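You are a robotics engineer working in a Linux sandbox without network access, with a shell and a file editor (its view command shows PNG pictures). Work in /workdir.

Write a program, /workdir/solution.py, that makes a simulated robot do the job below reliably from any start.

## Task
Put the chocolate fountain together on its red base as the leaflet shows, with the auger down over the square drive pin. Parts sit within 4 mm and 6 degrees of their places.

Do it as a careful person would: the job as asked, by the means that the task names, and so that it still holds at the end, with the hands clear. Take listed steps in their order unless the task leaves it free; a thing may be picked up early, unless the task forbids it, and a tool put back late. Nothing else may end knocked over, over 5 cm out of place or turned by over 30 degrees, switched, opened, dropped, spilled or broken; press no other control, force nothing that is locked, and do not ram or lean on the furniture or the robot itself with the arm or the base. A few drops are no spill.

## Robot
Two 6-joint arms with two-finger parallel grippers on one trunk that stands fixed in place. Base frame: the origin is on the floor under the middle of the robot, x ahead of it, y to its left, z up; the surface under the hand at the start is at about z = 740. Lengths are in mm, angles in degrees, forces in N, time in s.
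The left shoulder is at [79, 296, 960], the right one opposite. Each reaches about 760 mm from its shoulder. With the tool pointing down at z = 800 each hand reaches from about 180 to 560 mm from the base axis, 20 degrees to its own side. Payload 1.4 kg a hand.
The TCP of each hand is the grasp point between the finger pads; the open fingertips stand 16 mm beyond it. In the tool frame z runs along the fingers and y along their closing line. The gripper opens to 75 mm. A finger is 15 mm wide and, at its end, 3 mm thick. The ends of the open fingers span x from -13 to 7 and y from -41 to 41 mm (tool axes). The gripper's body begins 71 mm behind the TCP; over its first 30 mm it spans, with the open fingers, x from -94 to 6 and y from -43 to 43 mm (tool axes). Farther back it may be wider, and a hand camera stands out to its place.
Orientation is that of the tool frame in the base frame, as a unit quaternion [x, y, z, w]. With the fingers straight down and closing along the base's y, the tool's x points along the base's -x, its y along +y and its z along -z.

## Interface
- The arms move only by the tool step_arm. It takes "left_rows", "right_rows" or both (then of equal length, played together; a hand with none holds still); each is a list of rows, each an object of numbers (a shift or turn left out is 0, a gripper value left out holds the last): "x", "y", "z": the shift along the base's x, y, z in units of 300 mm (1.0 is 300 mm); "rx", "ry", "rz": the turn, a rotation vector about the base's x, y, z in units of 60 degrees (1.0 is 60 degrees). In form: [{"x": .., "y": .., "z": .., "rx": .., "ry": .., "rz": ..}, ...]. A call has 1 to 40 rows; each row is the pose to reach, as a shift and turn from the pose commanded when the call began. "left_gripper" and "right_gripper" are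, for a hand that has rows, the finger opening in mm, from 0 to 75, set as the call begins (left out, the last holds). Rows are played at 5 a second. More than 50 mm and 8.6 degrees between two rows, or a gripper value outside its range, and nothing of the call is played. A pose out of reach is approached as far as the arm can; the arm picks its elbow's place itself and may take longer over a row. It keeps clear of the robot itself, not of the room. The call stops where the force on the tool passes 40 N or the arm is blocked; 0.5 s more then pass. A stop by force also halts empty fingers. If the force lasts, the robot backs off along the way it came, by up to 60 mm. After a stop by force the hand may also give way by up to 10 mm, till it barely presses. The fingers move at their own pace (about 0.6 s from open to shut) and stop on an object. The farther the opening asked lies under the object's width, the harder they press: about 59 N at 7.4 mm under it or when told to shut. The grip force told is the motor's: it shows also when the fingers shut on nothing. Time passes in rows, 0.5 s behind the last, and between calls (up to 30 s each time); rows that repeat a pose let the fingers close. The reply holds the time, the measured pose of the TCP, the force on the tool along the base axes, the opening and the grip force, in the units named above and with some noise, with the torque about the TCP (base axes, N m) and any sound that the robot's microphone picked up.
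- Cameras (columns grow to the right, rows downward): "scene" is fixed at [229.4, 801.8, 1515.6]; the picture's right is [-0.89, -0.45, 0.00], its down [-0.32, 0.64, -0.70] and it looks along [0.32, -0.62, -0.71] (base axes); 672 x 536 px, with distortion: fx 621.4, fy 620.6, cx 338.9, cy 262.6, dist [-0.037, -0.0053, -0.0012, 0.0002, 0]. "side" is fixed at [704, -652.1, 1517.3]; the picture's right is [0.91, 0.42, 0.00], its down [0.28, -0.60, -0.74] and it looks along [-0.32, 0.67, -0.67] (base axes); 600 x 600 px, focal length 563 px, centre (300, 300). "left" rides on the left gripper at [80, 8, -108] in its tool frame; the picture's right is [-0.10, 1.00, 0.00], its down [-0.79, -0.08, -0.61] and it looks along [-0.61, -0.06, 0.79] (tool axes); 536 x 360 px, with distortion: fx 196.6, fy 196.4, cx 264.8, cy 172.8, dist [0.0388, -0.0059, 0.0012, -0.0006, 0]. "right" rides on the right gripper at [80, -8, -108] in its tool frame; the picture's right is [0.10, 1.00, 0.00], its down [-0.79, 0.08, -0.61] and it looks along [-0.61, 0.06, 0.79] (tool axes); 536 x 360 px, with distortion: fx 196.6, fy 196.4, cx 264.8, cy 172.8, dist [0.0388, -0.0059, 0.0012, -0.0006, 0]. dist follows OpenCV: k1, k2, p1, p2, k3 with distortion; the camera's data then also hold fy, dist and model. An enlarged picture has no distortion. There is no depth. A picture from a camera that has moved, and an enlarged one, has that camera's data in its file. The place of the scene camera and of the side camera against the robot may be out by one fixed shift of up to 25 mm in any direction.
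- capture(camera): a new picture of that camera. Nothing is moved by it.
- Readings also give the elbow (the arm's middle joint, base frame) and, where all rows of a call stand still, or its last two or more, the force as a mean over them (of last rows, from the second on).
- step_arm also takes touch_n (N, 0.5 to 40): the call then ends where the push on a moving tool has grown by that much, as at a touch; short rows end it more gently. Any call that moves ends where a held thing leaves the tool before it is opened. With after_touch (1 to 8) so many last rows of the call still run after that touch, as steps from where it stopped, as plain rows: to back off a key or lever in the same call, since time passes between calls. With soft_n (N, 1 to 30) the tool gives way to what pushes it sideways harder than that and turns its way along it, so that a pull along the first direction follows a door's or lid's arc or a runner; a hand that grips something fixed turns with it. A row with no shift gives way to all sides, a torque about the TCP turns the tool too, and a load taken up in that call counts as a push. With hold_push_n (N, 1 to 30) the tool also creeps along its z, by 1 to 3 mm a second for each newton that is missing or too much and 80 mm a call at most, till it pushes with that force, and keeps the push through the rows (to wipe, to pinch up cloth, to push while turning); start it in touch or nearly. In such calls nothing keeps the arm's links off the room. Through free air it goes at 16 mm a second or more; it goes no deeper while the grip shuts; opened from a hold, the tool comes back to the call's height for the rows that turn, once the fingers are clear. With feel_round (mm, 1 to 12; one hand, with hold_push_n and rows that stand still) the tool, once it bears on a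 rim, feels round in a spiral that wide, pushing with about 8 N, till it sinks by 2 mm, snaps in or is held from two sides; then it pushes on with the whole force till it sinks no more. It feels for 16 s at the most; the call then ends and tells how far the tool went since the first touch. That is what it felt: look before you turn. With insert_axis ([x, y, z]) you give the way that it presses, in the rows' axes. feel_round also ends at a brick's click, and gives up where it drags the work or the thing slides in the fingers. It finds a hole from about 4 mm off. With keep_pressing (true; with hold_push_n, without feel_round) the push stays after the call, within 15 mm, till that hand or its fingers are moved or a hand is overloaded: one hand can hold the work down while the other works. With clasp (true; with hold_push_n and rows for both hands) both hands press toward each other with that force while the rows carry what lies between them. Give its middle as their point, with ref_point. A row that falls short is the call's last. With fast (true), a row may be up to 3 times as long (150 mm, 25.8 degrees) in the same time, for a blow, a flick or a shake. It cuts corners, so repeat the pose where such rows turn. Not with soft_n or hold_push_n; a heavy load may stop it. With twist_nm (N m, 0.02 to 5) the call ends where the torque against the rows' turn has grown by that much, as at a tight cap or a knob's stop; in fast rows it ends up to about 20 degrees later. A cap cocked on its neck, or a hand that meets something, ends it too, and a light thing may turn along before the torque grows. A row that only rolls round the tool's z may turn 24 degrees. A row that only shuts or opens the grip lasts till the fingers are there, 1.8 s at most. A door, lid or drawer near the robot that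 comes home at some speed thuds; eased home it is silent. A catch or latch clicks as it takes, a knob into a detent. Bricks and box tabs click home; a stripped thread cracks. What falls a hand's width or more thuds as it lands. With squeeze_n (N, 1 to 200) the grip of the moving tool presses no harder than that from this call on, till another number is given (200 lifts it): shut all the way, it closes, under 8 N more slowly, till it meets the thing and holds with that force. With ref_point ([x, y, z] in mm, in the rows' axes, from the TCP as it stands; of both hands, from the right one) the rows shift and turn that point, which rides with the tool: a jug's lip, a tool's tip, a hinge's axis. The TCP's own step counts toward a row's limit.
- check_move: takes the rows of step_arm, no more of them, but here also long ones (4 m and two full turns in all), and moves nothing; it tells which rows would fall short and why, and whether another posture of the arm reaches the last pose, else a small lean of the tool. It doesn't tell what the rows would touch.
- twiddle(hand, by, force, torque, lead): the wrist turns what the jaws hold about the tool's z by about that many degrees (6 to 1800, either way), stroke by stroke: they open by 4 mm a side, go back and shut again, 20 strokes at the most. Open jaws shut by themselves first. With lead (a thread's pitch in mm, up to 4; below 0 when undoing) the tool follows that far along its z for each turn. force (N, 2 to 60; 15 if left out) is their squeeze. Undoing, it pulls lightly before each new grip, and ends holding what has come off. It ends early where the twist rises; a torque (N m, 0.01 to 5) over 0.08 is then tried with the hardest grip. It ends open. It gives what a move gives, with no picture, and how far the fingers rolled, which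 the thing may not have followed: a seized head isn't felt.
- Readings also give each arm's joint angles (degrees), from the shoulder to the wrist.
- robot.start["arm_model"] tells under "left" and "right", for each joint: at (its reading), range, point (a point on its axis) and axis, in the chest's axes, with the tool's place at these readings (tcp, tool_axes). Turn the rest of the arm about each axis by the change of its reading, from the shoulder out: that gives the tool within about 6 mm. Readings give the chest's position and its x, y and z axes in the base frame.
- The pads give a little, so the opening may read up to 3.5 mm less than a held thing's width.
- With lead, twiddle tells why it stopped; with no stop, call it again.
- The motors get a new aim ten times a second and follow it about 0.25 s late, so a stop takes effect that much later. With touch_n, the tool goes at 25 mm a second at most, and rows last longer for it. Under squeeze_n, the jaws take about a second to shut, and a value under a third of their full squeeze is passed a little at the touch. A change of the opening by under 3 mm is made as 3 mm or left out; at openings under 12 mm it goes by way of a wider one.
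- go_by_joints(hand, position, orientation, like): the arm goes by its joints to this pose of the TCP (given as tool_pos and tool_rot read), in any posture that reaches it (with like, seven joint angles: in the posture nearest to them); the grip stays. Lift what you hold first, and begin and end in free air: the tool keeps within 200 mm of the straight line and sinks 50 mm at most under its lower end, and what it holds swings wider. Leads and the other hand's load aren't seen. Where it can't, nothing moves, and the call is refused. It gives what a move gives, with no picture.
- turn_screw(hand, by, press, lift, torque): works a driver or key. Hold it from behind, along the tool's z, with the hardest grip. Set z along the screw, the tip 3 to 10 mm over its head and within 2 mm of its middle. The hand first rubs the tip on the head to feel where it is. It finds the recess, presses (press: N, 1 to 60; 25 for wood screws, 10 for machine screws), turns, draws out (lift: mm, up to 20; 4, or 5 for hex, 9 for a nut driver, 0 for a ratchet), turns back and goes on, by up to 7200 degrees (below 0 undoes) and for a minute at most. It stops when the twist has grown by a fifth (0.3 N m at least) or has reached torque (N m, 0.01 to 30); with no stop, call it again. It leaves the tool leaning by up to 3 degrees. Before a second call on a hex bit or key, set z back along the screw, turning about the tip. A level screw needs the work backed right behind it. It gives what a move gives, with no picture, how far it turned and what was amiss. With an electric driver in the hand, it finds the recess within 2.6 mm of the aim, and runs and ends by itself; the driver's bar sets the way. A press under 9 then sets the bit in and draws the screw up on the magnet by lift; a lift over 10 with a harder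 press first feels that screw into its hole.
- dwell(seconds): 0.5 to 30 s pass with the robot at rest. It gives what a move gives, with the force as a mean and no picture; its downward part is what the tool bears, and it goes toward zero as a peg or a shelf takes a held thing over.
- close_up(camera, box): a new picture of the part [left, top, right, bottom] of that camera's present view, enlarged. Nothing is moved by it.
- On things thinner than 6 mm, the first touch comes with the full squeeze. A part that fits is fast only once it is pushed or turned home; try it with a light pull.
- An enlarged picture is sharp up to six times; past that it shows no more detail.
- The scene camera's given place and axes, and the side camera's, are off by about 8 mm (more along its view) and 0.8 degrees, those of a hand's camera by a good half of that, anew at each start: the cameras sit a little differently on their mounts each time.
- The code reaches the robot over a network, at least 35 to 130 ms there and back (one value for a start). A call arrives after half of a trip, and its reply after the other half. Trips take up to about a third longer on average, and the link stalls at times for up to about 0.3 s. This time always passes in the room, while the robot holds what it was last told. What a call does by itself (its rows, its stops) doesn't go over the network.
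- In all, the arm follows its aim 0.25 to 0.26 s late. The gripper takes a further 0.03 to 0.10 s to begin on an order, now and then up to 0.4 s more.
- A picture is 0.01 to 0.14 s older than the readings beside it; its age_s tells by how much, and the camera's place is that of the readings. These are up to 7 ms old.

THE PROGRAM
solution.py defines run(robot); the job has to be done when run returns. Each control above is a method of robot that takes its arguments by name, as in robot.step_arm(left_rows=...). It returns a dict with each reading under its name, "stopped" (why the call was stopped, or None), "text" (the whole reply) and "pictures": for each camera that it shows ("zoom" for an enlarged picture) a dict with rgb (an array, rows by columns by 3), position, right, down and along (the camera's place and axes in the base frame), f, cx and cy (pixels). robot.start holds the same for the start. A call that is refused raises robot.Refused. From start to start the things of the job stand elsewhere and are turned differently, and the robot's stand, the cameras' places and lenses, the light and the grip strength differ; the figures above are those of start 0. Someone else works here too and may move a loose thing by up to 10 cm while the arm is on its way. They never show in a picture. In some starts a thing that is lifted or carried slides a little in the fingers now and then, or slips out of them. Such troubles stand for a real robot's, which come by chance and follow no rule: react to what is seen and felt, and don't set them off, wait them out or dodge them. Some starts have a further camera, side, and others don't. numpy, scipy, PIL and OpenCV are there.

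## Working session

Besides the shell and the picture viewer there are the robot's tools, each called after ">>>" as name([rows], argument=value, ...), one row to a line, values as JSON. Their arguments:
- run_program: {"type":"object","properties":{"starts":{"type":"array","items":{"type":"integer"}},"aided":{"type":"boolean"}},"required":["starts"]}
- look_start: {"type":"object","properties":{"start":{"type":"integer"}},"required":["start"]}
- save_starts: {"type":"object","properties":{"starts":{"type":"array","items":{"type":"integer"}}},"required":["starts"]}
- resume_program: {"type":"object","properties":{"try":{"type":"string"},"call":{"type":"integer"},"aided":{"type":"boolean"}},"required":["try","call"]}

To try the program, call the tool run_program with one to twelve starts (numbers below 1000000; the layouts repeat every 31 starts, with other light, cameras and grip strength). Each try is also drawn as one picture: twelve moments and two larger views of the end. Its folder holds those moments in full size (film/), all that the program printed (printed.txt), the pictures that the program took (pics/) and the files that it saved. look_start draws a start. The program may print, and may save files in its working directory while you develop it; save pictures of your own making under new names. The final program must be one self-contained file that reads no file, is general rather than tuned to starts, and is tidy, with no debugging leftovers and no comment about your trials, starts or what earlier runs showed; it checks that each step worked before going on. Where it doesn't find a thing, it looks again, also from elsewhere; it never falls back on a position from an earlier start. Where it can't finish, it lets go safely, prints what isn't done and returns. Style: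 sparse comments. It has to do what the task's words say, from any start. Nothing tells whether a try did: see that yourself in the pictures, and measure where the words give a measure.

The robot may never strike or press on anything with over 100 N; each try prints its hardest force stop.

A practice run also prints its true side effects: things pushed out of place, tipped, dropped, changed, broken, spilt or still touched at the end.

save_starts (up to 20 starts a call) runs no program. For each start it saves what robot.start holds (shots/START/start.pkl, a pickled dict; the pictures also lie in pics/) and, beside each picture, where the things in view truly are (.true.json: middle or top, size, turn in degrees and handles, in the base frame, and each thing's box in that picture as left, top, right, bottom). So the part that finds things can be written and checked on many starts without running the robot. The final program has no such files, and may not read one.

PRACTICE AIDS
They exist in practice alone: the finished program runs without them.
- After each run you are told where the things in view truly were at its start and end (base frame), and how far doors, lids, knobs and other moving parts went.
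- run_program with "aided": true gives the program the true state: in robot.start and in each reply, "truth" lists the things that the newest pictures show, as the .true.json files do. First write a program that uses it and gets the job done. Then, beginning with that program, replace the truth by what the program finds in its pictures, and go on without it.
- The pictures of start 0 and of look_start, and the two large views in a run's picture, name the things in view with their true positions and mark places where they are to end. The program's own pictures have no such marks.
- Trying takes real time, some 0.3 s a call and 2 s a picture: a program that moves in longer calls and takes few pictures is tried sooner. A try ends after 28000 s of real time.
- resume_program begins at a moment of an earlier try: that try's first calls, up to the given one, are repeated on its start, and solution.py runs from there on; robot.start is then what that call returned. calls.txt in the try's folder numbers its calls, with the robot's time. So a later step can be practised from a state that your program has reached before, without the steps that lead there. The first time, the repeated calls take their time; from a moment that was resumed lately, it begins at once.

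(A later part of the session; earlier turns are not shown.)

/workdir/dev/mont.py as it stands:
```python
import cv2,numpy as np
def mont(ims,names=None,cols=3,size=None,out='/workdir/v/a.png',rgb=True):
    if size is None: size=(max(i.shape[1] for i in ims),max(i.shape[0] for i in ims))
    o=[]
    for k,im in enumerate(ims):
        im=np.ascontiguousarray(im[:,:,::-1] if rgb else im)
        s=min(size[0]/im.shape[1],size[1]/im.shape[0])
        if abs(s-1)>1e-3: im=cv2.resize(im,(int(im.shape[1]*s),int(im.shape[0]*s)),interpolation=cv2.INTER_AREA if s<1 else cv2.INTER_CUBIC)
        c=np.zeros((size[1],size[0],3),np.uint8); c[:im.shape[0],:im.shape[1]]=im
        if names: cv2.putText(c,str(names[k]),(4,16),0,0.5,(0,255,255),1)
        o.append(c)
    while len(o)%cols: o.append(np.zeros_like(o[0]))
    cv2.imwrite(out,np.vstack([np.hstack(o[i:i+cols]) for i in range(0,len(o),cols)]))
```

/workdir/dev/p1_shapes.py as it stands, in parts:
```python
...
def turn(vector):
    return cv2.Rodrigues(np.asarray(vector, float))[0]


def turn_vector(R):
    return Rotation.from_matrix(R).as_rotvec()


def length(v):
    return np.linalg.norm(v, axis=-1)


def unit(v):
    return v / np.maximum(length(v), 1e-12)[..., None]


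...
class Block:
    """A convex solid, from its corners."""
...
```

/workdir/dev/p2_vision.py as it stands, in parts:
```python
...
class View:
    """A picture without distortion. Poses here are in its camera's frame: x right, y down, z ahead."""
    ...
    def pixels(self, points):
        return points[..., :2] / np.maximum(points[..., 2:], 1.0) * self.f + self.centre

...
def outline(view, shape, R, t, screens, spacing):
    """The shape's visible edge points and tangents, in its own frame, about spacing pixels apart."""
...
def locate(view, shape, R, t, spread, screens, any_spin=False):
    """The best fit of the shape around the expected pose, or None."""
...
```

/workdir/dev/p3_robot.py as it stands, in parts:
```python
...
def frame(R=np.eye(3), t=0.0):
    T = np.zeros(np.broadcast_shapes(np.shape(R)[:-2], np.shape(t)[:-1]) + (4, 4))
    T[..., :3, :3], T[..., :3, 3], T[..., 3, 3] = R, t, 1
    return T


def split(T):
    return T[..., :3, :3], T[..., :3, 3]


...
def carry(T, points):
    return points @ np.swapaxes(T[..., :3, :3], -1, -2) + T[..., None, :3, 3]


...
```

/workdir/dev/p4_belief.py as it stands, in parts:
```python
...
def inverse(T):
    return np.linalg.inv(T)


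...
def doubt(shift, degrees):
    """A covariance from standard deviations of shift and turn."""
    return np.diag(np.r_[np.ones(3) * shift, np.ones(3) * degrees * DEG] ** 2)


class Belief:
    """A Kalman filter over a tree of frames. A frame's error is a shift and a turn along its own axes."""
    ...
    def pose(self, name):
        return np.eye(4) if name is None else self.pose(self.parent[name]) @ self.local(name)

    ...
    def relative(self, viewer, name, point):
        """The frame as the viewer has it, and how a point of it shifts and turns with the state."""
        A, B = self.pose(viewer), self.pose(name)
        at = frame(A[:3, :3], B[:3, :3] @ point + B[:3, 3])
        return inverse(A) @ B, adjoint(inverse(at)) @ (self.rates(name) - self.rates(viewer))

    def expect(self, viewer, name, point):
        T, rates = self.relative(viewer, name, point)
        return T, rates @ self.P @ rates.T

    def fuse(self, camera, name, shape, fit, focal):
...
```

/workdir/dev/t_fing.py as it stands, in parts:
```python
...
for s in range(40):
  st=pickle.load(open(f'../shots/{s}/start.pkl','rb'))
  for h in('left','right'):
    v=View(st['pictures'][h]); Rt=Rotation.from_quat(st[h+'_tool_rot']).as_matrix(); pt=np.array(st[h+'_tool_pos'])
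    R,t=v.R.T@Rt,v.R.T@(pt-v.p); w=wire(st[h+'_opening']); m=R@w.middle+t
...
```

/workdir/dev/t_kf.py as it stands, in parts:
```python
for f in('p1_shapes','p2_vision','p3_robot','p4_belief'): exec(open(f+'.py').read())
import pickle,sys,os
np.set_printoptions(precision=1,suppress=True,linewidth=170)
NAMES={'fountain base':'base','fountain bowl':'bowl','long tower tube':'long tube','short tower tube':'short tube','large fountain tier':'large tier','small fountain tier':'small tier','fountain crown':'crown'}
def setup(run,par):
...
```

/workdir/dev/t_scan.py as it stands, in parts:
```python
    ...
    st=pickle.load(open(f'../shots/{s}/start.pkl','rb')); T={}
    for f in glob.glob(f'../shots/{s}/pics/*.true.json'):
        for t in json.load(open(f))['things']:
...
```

```bash
cd /workdir/dev; cat > t.py <<'EOF'
for f in('p1_shapes','p2_vision','p3_robot','p4_belief'): exec(open(f+'.py').read())
import pickle,json,glob
from mont import mont
np.set_printoptions(precision=2,suppress=True,linewidth=170)
NAMES={'fountain base':'base','fountain bowl':'bowl','long tower tube':'long tube','short tower tube':'short tube','large fountain tier':'large tier','small fountain tier':'small tier','fountain crown':'crown'}
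def draw(v,T,sh,im,k=1,col=(255,255,0)):
    P,_=outline(v,sh,*split(T),[],5/k)
    for u in (v.pixels(carry(T,P))+.5)*k-.5: cv2.circle(im,tuple(np.round(u).astype(int)),1,col,-1)
ims=[]
for s in(7,38):
    st=pickle.load(open(f'../shots/{s}/start.pkl','rb')); B=Belief()
    for f in glob.glob(f'../shots/{s}/pics/*.true.json'):
        for t in json.load(open(f))['things']:
            if t['name'] in NAMES: B.put(NAMES[t['name']],None,frame(t=t['centre'][:2]+[740.]),doubt([.5,.5,.2],[.1,.1,0]))
    names=[n for n in SHAPES if n in B.slot]
    board=Block(box((0,2),(-210,210),(0,297)))
    B.put('leaf',None,frame(turn(UP*4*DEG),[679,4,740])@frame(turn([0,27*DEG,0]),[-96,0,0]),doubt([10,2,10],[.1,4,.5]))
    for c in('scene','side'):
        v=View(st['pictures'][c]); B.put(c,None,frame(v.R,v.p),doubt(17,.7)); o=[]
        for n,sh in [(n,SHAPES[n]) for n in names]+[('leaf',board)]:
            T,S=B.expect(c,n,sh.middle); f=locate(v,sh,*split(T),S,[])
            if f: o.append(f'{n}:{f.support:.2f}')
            if f and f.support>.4: B.fuse(c,n,sh,f,v.f)
        print(s,c,B.x[B.slot[c]]/np.r_[1,1,1,DEG,DEG,DEG],o)
        im=v.rgb.copy(); draw(v,B.relative(c,'leaf',UP)[0],board,im); ims.append(im)
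        draw(v,inverse(B.pose(c))@frame(turn(UP*4*DEG),[679,4,740]),Block(box((-96.5,96.5),(-210,210),(0,.1))),im,col=(255,0,255))
        draw(v,inverse(B.pose(c)),Block(box((-110,125),(-380,380),(850,893))),im,col=(0,255,0))
        draw(v,inverse(B.pose(c)),Block(box((-20,20),(-20,20),(893,1500))),im,col=(0,255,0))
    L=inverse(frame(turn(UP*4*DEG),[679,4,740]))@B.pose('leaf'); print(L[:3,3],turn_vector(L[:3,:3])/DEG)
mont(ims,cols=2)
EOF
python3 t.py
```

```text
7 scene [-8.8  13.14 20.55  0.27  0.1   0.12] ['base:0.78', 'bowl:0.88', 'long tube:0.71', 'large tier:0.72', 'short tube:0.62', 'small tier:0.68', 'crown:0.64', 'leaf:0.79']
7 side [11.07  4.08 15.28  0.42  0.17  0.11] ['base:0.61', 'bowl:0.33', 'long tube:0.66', 'large tier:0.76', 'short tube:0.11', 'small tier:0.56', 'crown:0.22', 'leaf:0.85']
[-96.22  -0.09   8.28] [-0.04 30.66 -0.3 ]
38 scene [21.41 -2.19 16.99  0.87 -0.68 -0.39] ['base:0.73', 'bowl:0.54', 'long tube:0.64', 'large tier:0.66', 'short tube:0.68', 'small tier:0.77', 'crown:0.72', 'leaf:0.86']
38 side [-19.12  21.25  10.49   0.13   0.44  -0.45] ['base:0.39', 'bowl:0.85', 'long tube:0.72', 'large tier:0.44', 'short tube:0.62', 'small tier:0.55', 'crown:0.72', 'leaf:0.73']
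[-96.17  -0.11   7.54] [-0.13 30.71 -0.47]
```

View /workdir/v/a.png

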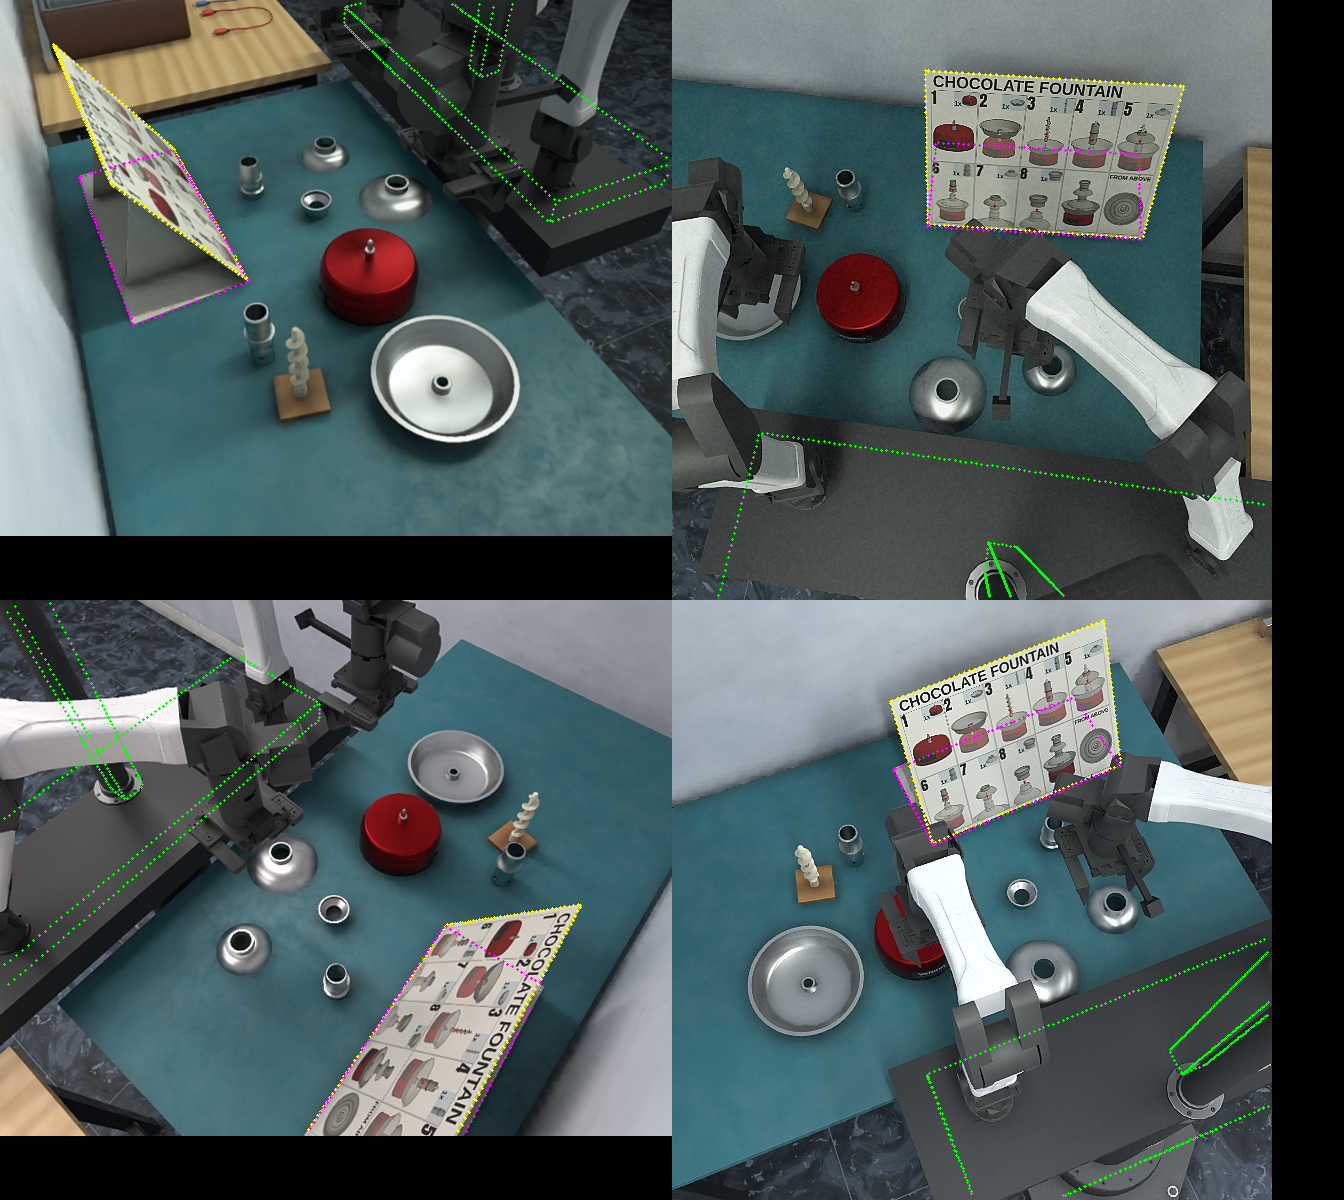

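```bash
cd /workdir/dev; cat >> t.py <<'EOF'
    if s==7: rays=[]
    for c,uv in ({7:[('scene',(541,252)),('side',(75,405))],38:[('side',(216,467))]})[s]:
        v=View(st['pictures'][c]); T=B.pose(c); rays.append((T[:3,3],unit(T[:3,:3]@np.r_[(np.array(uv)-v.centre)/v.f,1])))
    if s==7: rays2=[]
    for c,uv in ({7:[('side',(325,590))],38:[('side',(523,499)),('scene',(118,190))]})[s]:
        v=View(st['pictures'][c]); T=B.pose(c); rays2.append((T[:3,3],unit(T[:3,:3]@np.r_[(np.array(uv)-v.centre)/v.f,1])))
EOF
python3 - <<'EOF'
s=open('/workdir/dev/t.py').read().replace('mont(ims,cols=2)\n','')
s+='''
for R in(rays,rays2):
    A=sum(np.eye(3)-np.outer(d,d) for p,d in R); b=sum((np.eye(3)-np.outer(d,d))@p for p,d in R); X=np.linalg.solve(A,b); print(X,[length(np.cross(X-p,d)).round(1) for p,d in R])
L=pickle.load(open('../runs/004_start0/log.pkl','rb')); ims=[]
B=Belief(); B.put('base',None,frame(turn(UP*-37*DEG),[478,195,740]),doubt([.1,.1,.1],[.01,.01,0])); B.put('auger',None,frame(turn(UP*-59*DEG),[699,378,752]),doubt([.1,.1,.1],[.01,.01,0]))
for i,n in((16,'base'),(20,'base'),(30,'auger')):
    v=View(L[i]['pic']); B.put('c',None,frame(v.R,v.p),doubt(8,4))
    if n=='auger':
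        for m,p in(('long tube',[715,494,740]),('short tube',[658,180,740]),('peg block',[699,378,740])): B.put(m,None,frame(turn(UP*-59*DEG),p),doubt(.3,.01))
        for m in('long tube','peg block'): T,S=B.expect('c',m,SHAPES[m].middle); f=locate(v,SHAPES[m],*split(T),S,[]); print(m,f.support); B.fuse('c',m,SHAPES[m],f,v.f)
    for v in(v,View(L[i+1]['pic'])):
        T,S=B.expect('c',n,SHAPES[n].middle); f=locate(v,SHAPES[n],*split(T),S,[]); B.fuse('c',n,SHAPES[n],f,v.f); print(n,f.support)
    sh=SHAPES['pin' if n=='base' else n]; T,S=B.expect('c',n,sh.middle); f=locate(v,sh,*split(T),S+doubt(.5,0),[],True)
    print('yaw err',turn_vector(T[:3,:3].T@f.R)/DEG,T[:3,:3].T@(f.R@sh.middle+f.t-T[:3,:3]@sh.middle-T[:3,3]),f.support,f.count)
    im=cv2.resize(v.rgb,None,fx=3,fy=3,interpolation=cv2.INTER_CUBIC); draw(v,frame(f.R,f.t),sh,im,3); u=(v.pixels(f.R@sh.middle+f.t)*3).astype(int); h=300 if n=='base' else 520
    ims.append(im[max(0,u[1]-h):u[1]+h,max(0,u[0]-250):u[0]+250])
mont(ims,cols=3)
'''
open('/workdir/dev/t.py','w').write(s)
EOF
python3 t.py | tail -15
```

```text
7 scene [-8.8  13.14 20.55  0.27  0.1   0.12] ['base:0.78', 'bowl:0.88', 'long tube:0.71', 'large tier:0.72', 'short tube:0.62', 'small tier:0.68', 'crown:0.64', 'leaf:0.79']
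7 side [11.07  4.08 15.28  0.42  0.17  0.11] ['base:0.61', 'bowl:0.33', 'long tube:0.66', 'large tier:0.76', 'short tube:0.11', 'small tier:0.56', 'crown:0.22', 'leaf:0.85']
[-96.22  -0.09   8.28] [-0.04 30.66 -0.3 ]
38 scene [21.41 -2.19 16.99  0.87 -0.68 -0.39] ['base:0.73', 'bowl:0.54', 'long tube:0.64', 'large tier:0.66', 'short tube:0.68', 'small tier:0.77', 'crown:0.72', 'leaf:0.86']
38 side [-19.12  21.25  10.49   0.13   0.44  -0.45] ['base:0.39', 'bowl:0.85', 'long tube:0.72', 'large tier:0.44', 'short tube:0.62', 'small tier:0.55', 'crown:0.72', 'leaf:0.73']
[-96.17  -0.11   7.54] [-0.13 30.71 -0.47]
[169.24 427.56 844.05] [np.float64(4.7), np.float64(2.3), np.float64(3.7)]
[-52.35  -0.51 840.68] [np.float64(7.2), np.float64(5.6), np.float64(2.3)]
base 0.7570764022476483
base 0.8334713507144986
yaw err [ 0.1  -0.07  4.45] [ 0.53  0.67 -0.4 ] 0.4026743205957911 202
base 0.8305351578791056
base 0.8150654864958653
yaw err [0.01 0.13 3.53] [ 0.34  0.64 -0.04] 0.5854007568102672 172
long tube 0.7727448456910398Traceback (most recent call last):
  File "/workdir/dev/t.py", line 45, in <module>
    for m in('long tube','peg block'): T,S=B.expect('c',m,SHAPES[m].middle); f=locate(v,SHAPES[m],*split(T),S,[]); print(m,f.support); B.fuse('c',m,SHAPES[m],f,v.f)
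                                                                                                                           ^^^^^^^^^
AttributeError: 'NoneType' object has no attribute 'support'
```

View /workdir/v/a.png

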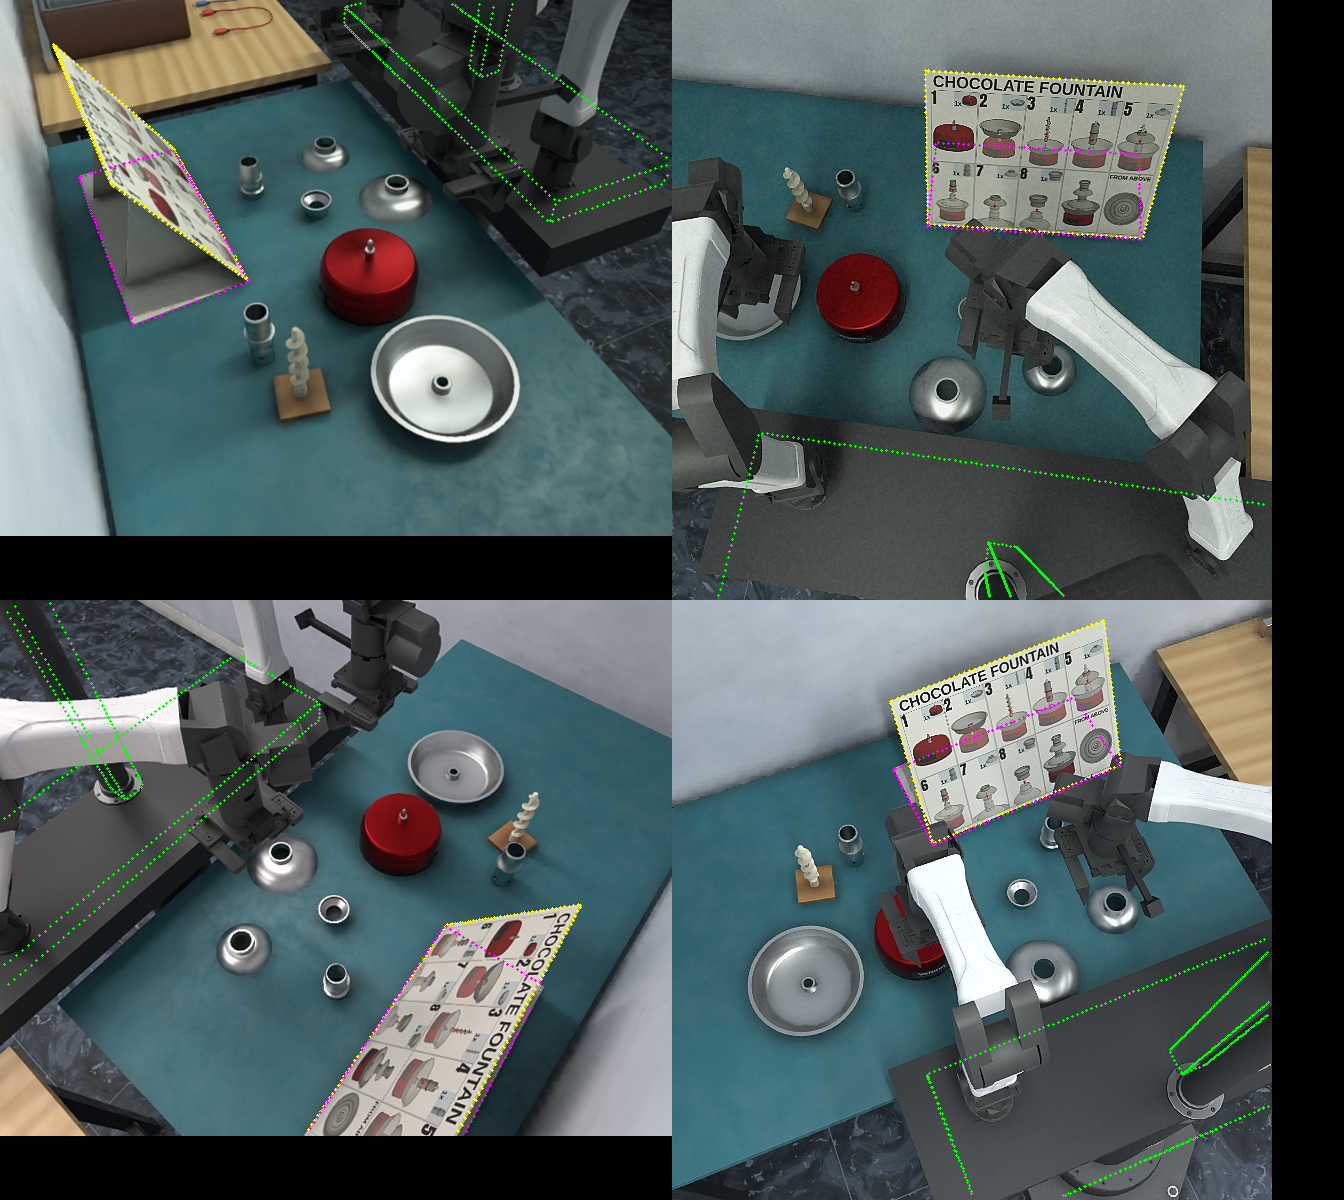

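```bash
cd /workdir/dev; cat > t.py <<'EOF'
for f in('p1_shapes','p2_vision','p3_robot','p4_belief'): exec(open(f+'.py').read())
import pickle,json,glob
from mont import mont
np.set_printoptions(precision=2,suppress=True,linewidth=170)
def draw(v,T,sh,im,k=1,col=(255,255,0)):
    P,_=outline(v,sh,*split(T),[],9/k)
    for u in (v.pixels(carry(T,P))+.5)*k-.5: cv2.circle(im,tuple(np.round(u).astype(int)),1,col,-1)
L=pickle.load(open('../runs/004_start0/log.pkl','rb')); ims=[]
for i,n in((16,'base'),(20,'base'),(30,'auger')):
    B=Belief(); B.put('base',None,frame(turn(UP*-37*DEG),[478,195,740]),doubt([.3,.3,.1],[.01,.01,0])); B.put('auger',None,frame(turn(UP*-59*DEG),[699,378,752]),doubt([.3,.3,.1],[.01,.01,0]))
    for m,p in(('long tube',[715,494,740]),('short tube',[658,180,740]),('bowl',[479,472,740]),('large tier',[493,-29,740])): B.put(m,None,frame(t=p),doubt([.3,.3,.1],.01))
    v=View(L[i]['pic']); B.put('c',None,frame(v.R,v.p),doubt(8,4))
    for v,ms in((v,['base','bowl','large tier','long tube','short tube']),(View(L[i+1]['pic']),['base'] if n=='base' else [])):
        for m in ms:
            T,S=B.expect('c',m,SHAPES[m].middle); f=locate(v,SHAPES[m],*split(T),S,[])
            if f and f.support>.5: B.fuse('c',m,SHAPES[m],f,v.f); print(m,round(f.support,2),end=' ')
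    sh=SHAPES['pin' if n=='base' else n]; T,S=B.expect('c',n,sh.middle); f=locate(v,sh,*split(T),S+doubt(.5,0),[],True)
    print('\nyaw err',turn_vector(T[:3,:3].T@f.R)/DEG,T[:3,:3].T@(f.R@sh.middle+f.t-T[:3,:3]@sh.middle-T[:3,3]),f.support,f.count)
    im=cv2.resize(v.rgb,None,fx=3,fy=3,interpolation=cv2.INTER_CUBIC); draw(v,frame(f.R,f.t),sh,im,3); u=(v.pixels(f.R@sh.middle+f.t)*3).astype(int); h=300 if n=='base' else 520
    ims.append(im[max(0,u[1]-h):u[1]+h,max(0,u[0]-250):u[0]+250])
mont(ims,cols=3)
EOF
python3 t.py | tail -15
```

```text
base 0.76 bowl 0.77 large tier 0.77 long tube 0.59 short tube 0.59 base 0.83 
yaw err [ 0.07 -0.09  0.81] [ 0.39  0.71 -0.39] 0.41558163055416014 193
base 0.83 bowl 0.78 large tier 0.83 long tube 0.66 base 0.81 
yaw err [0.02 0.1  1.9 ] [ 0.22  0.61 -0.03] 0.5815084493977362 172
long tube 0.78 
yaw err [0.38 0.03 0.49] [-1.1  -4.46  0.1 ] 0.790083312896592 455
```

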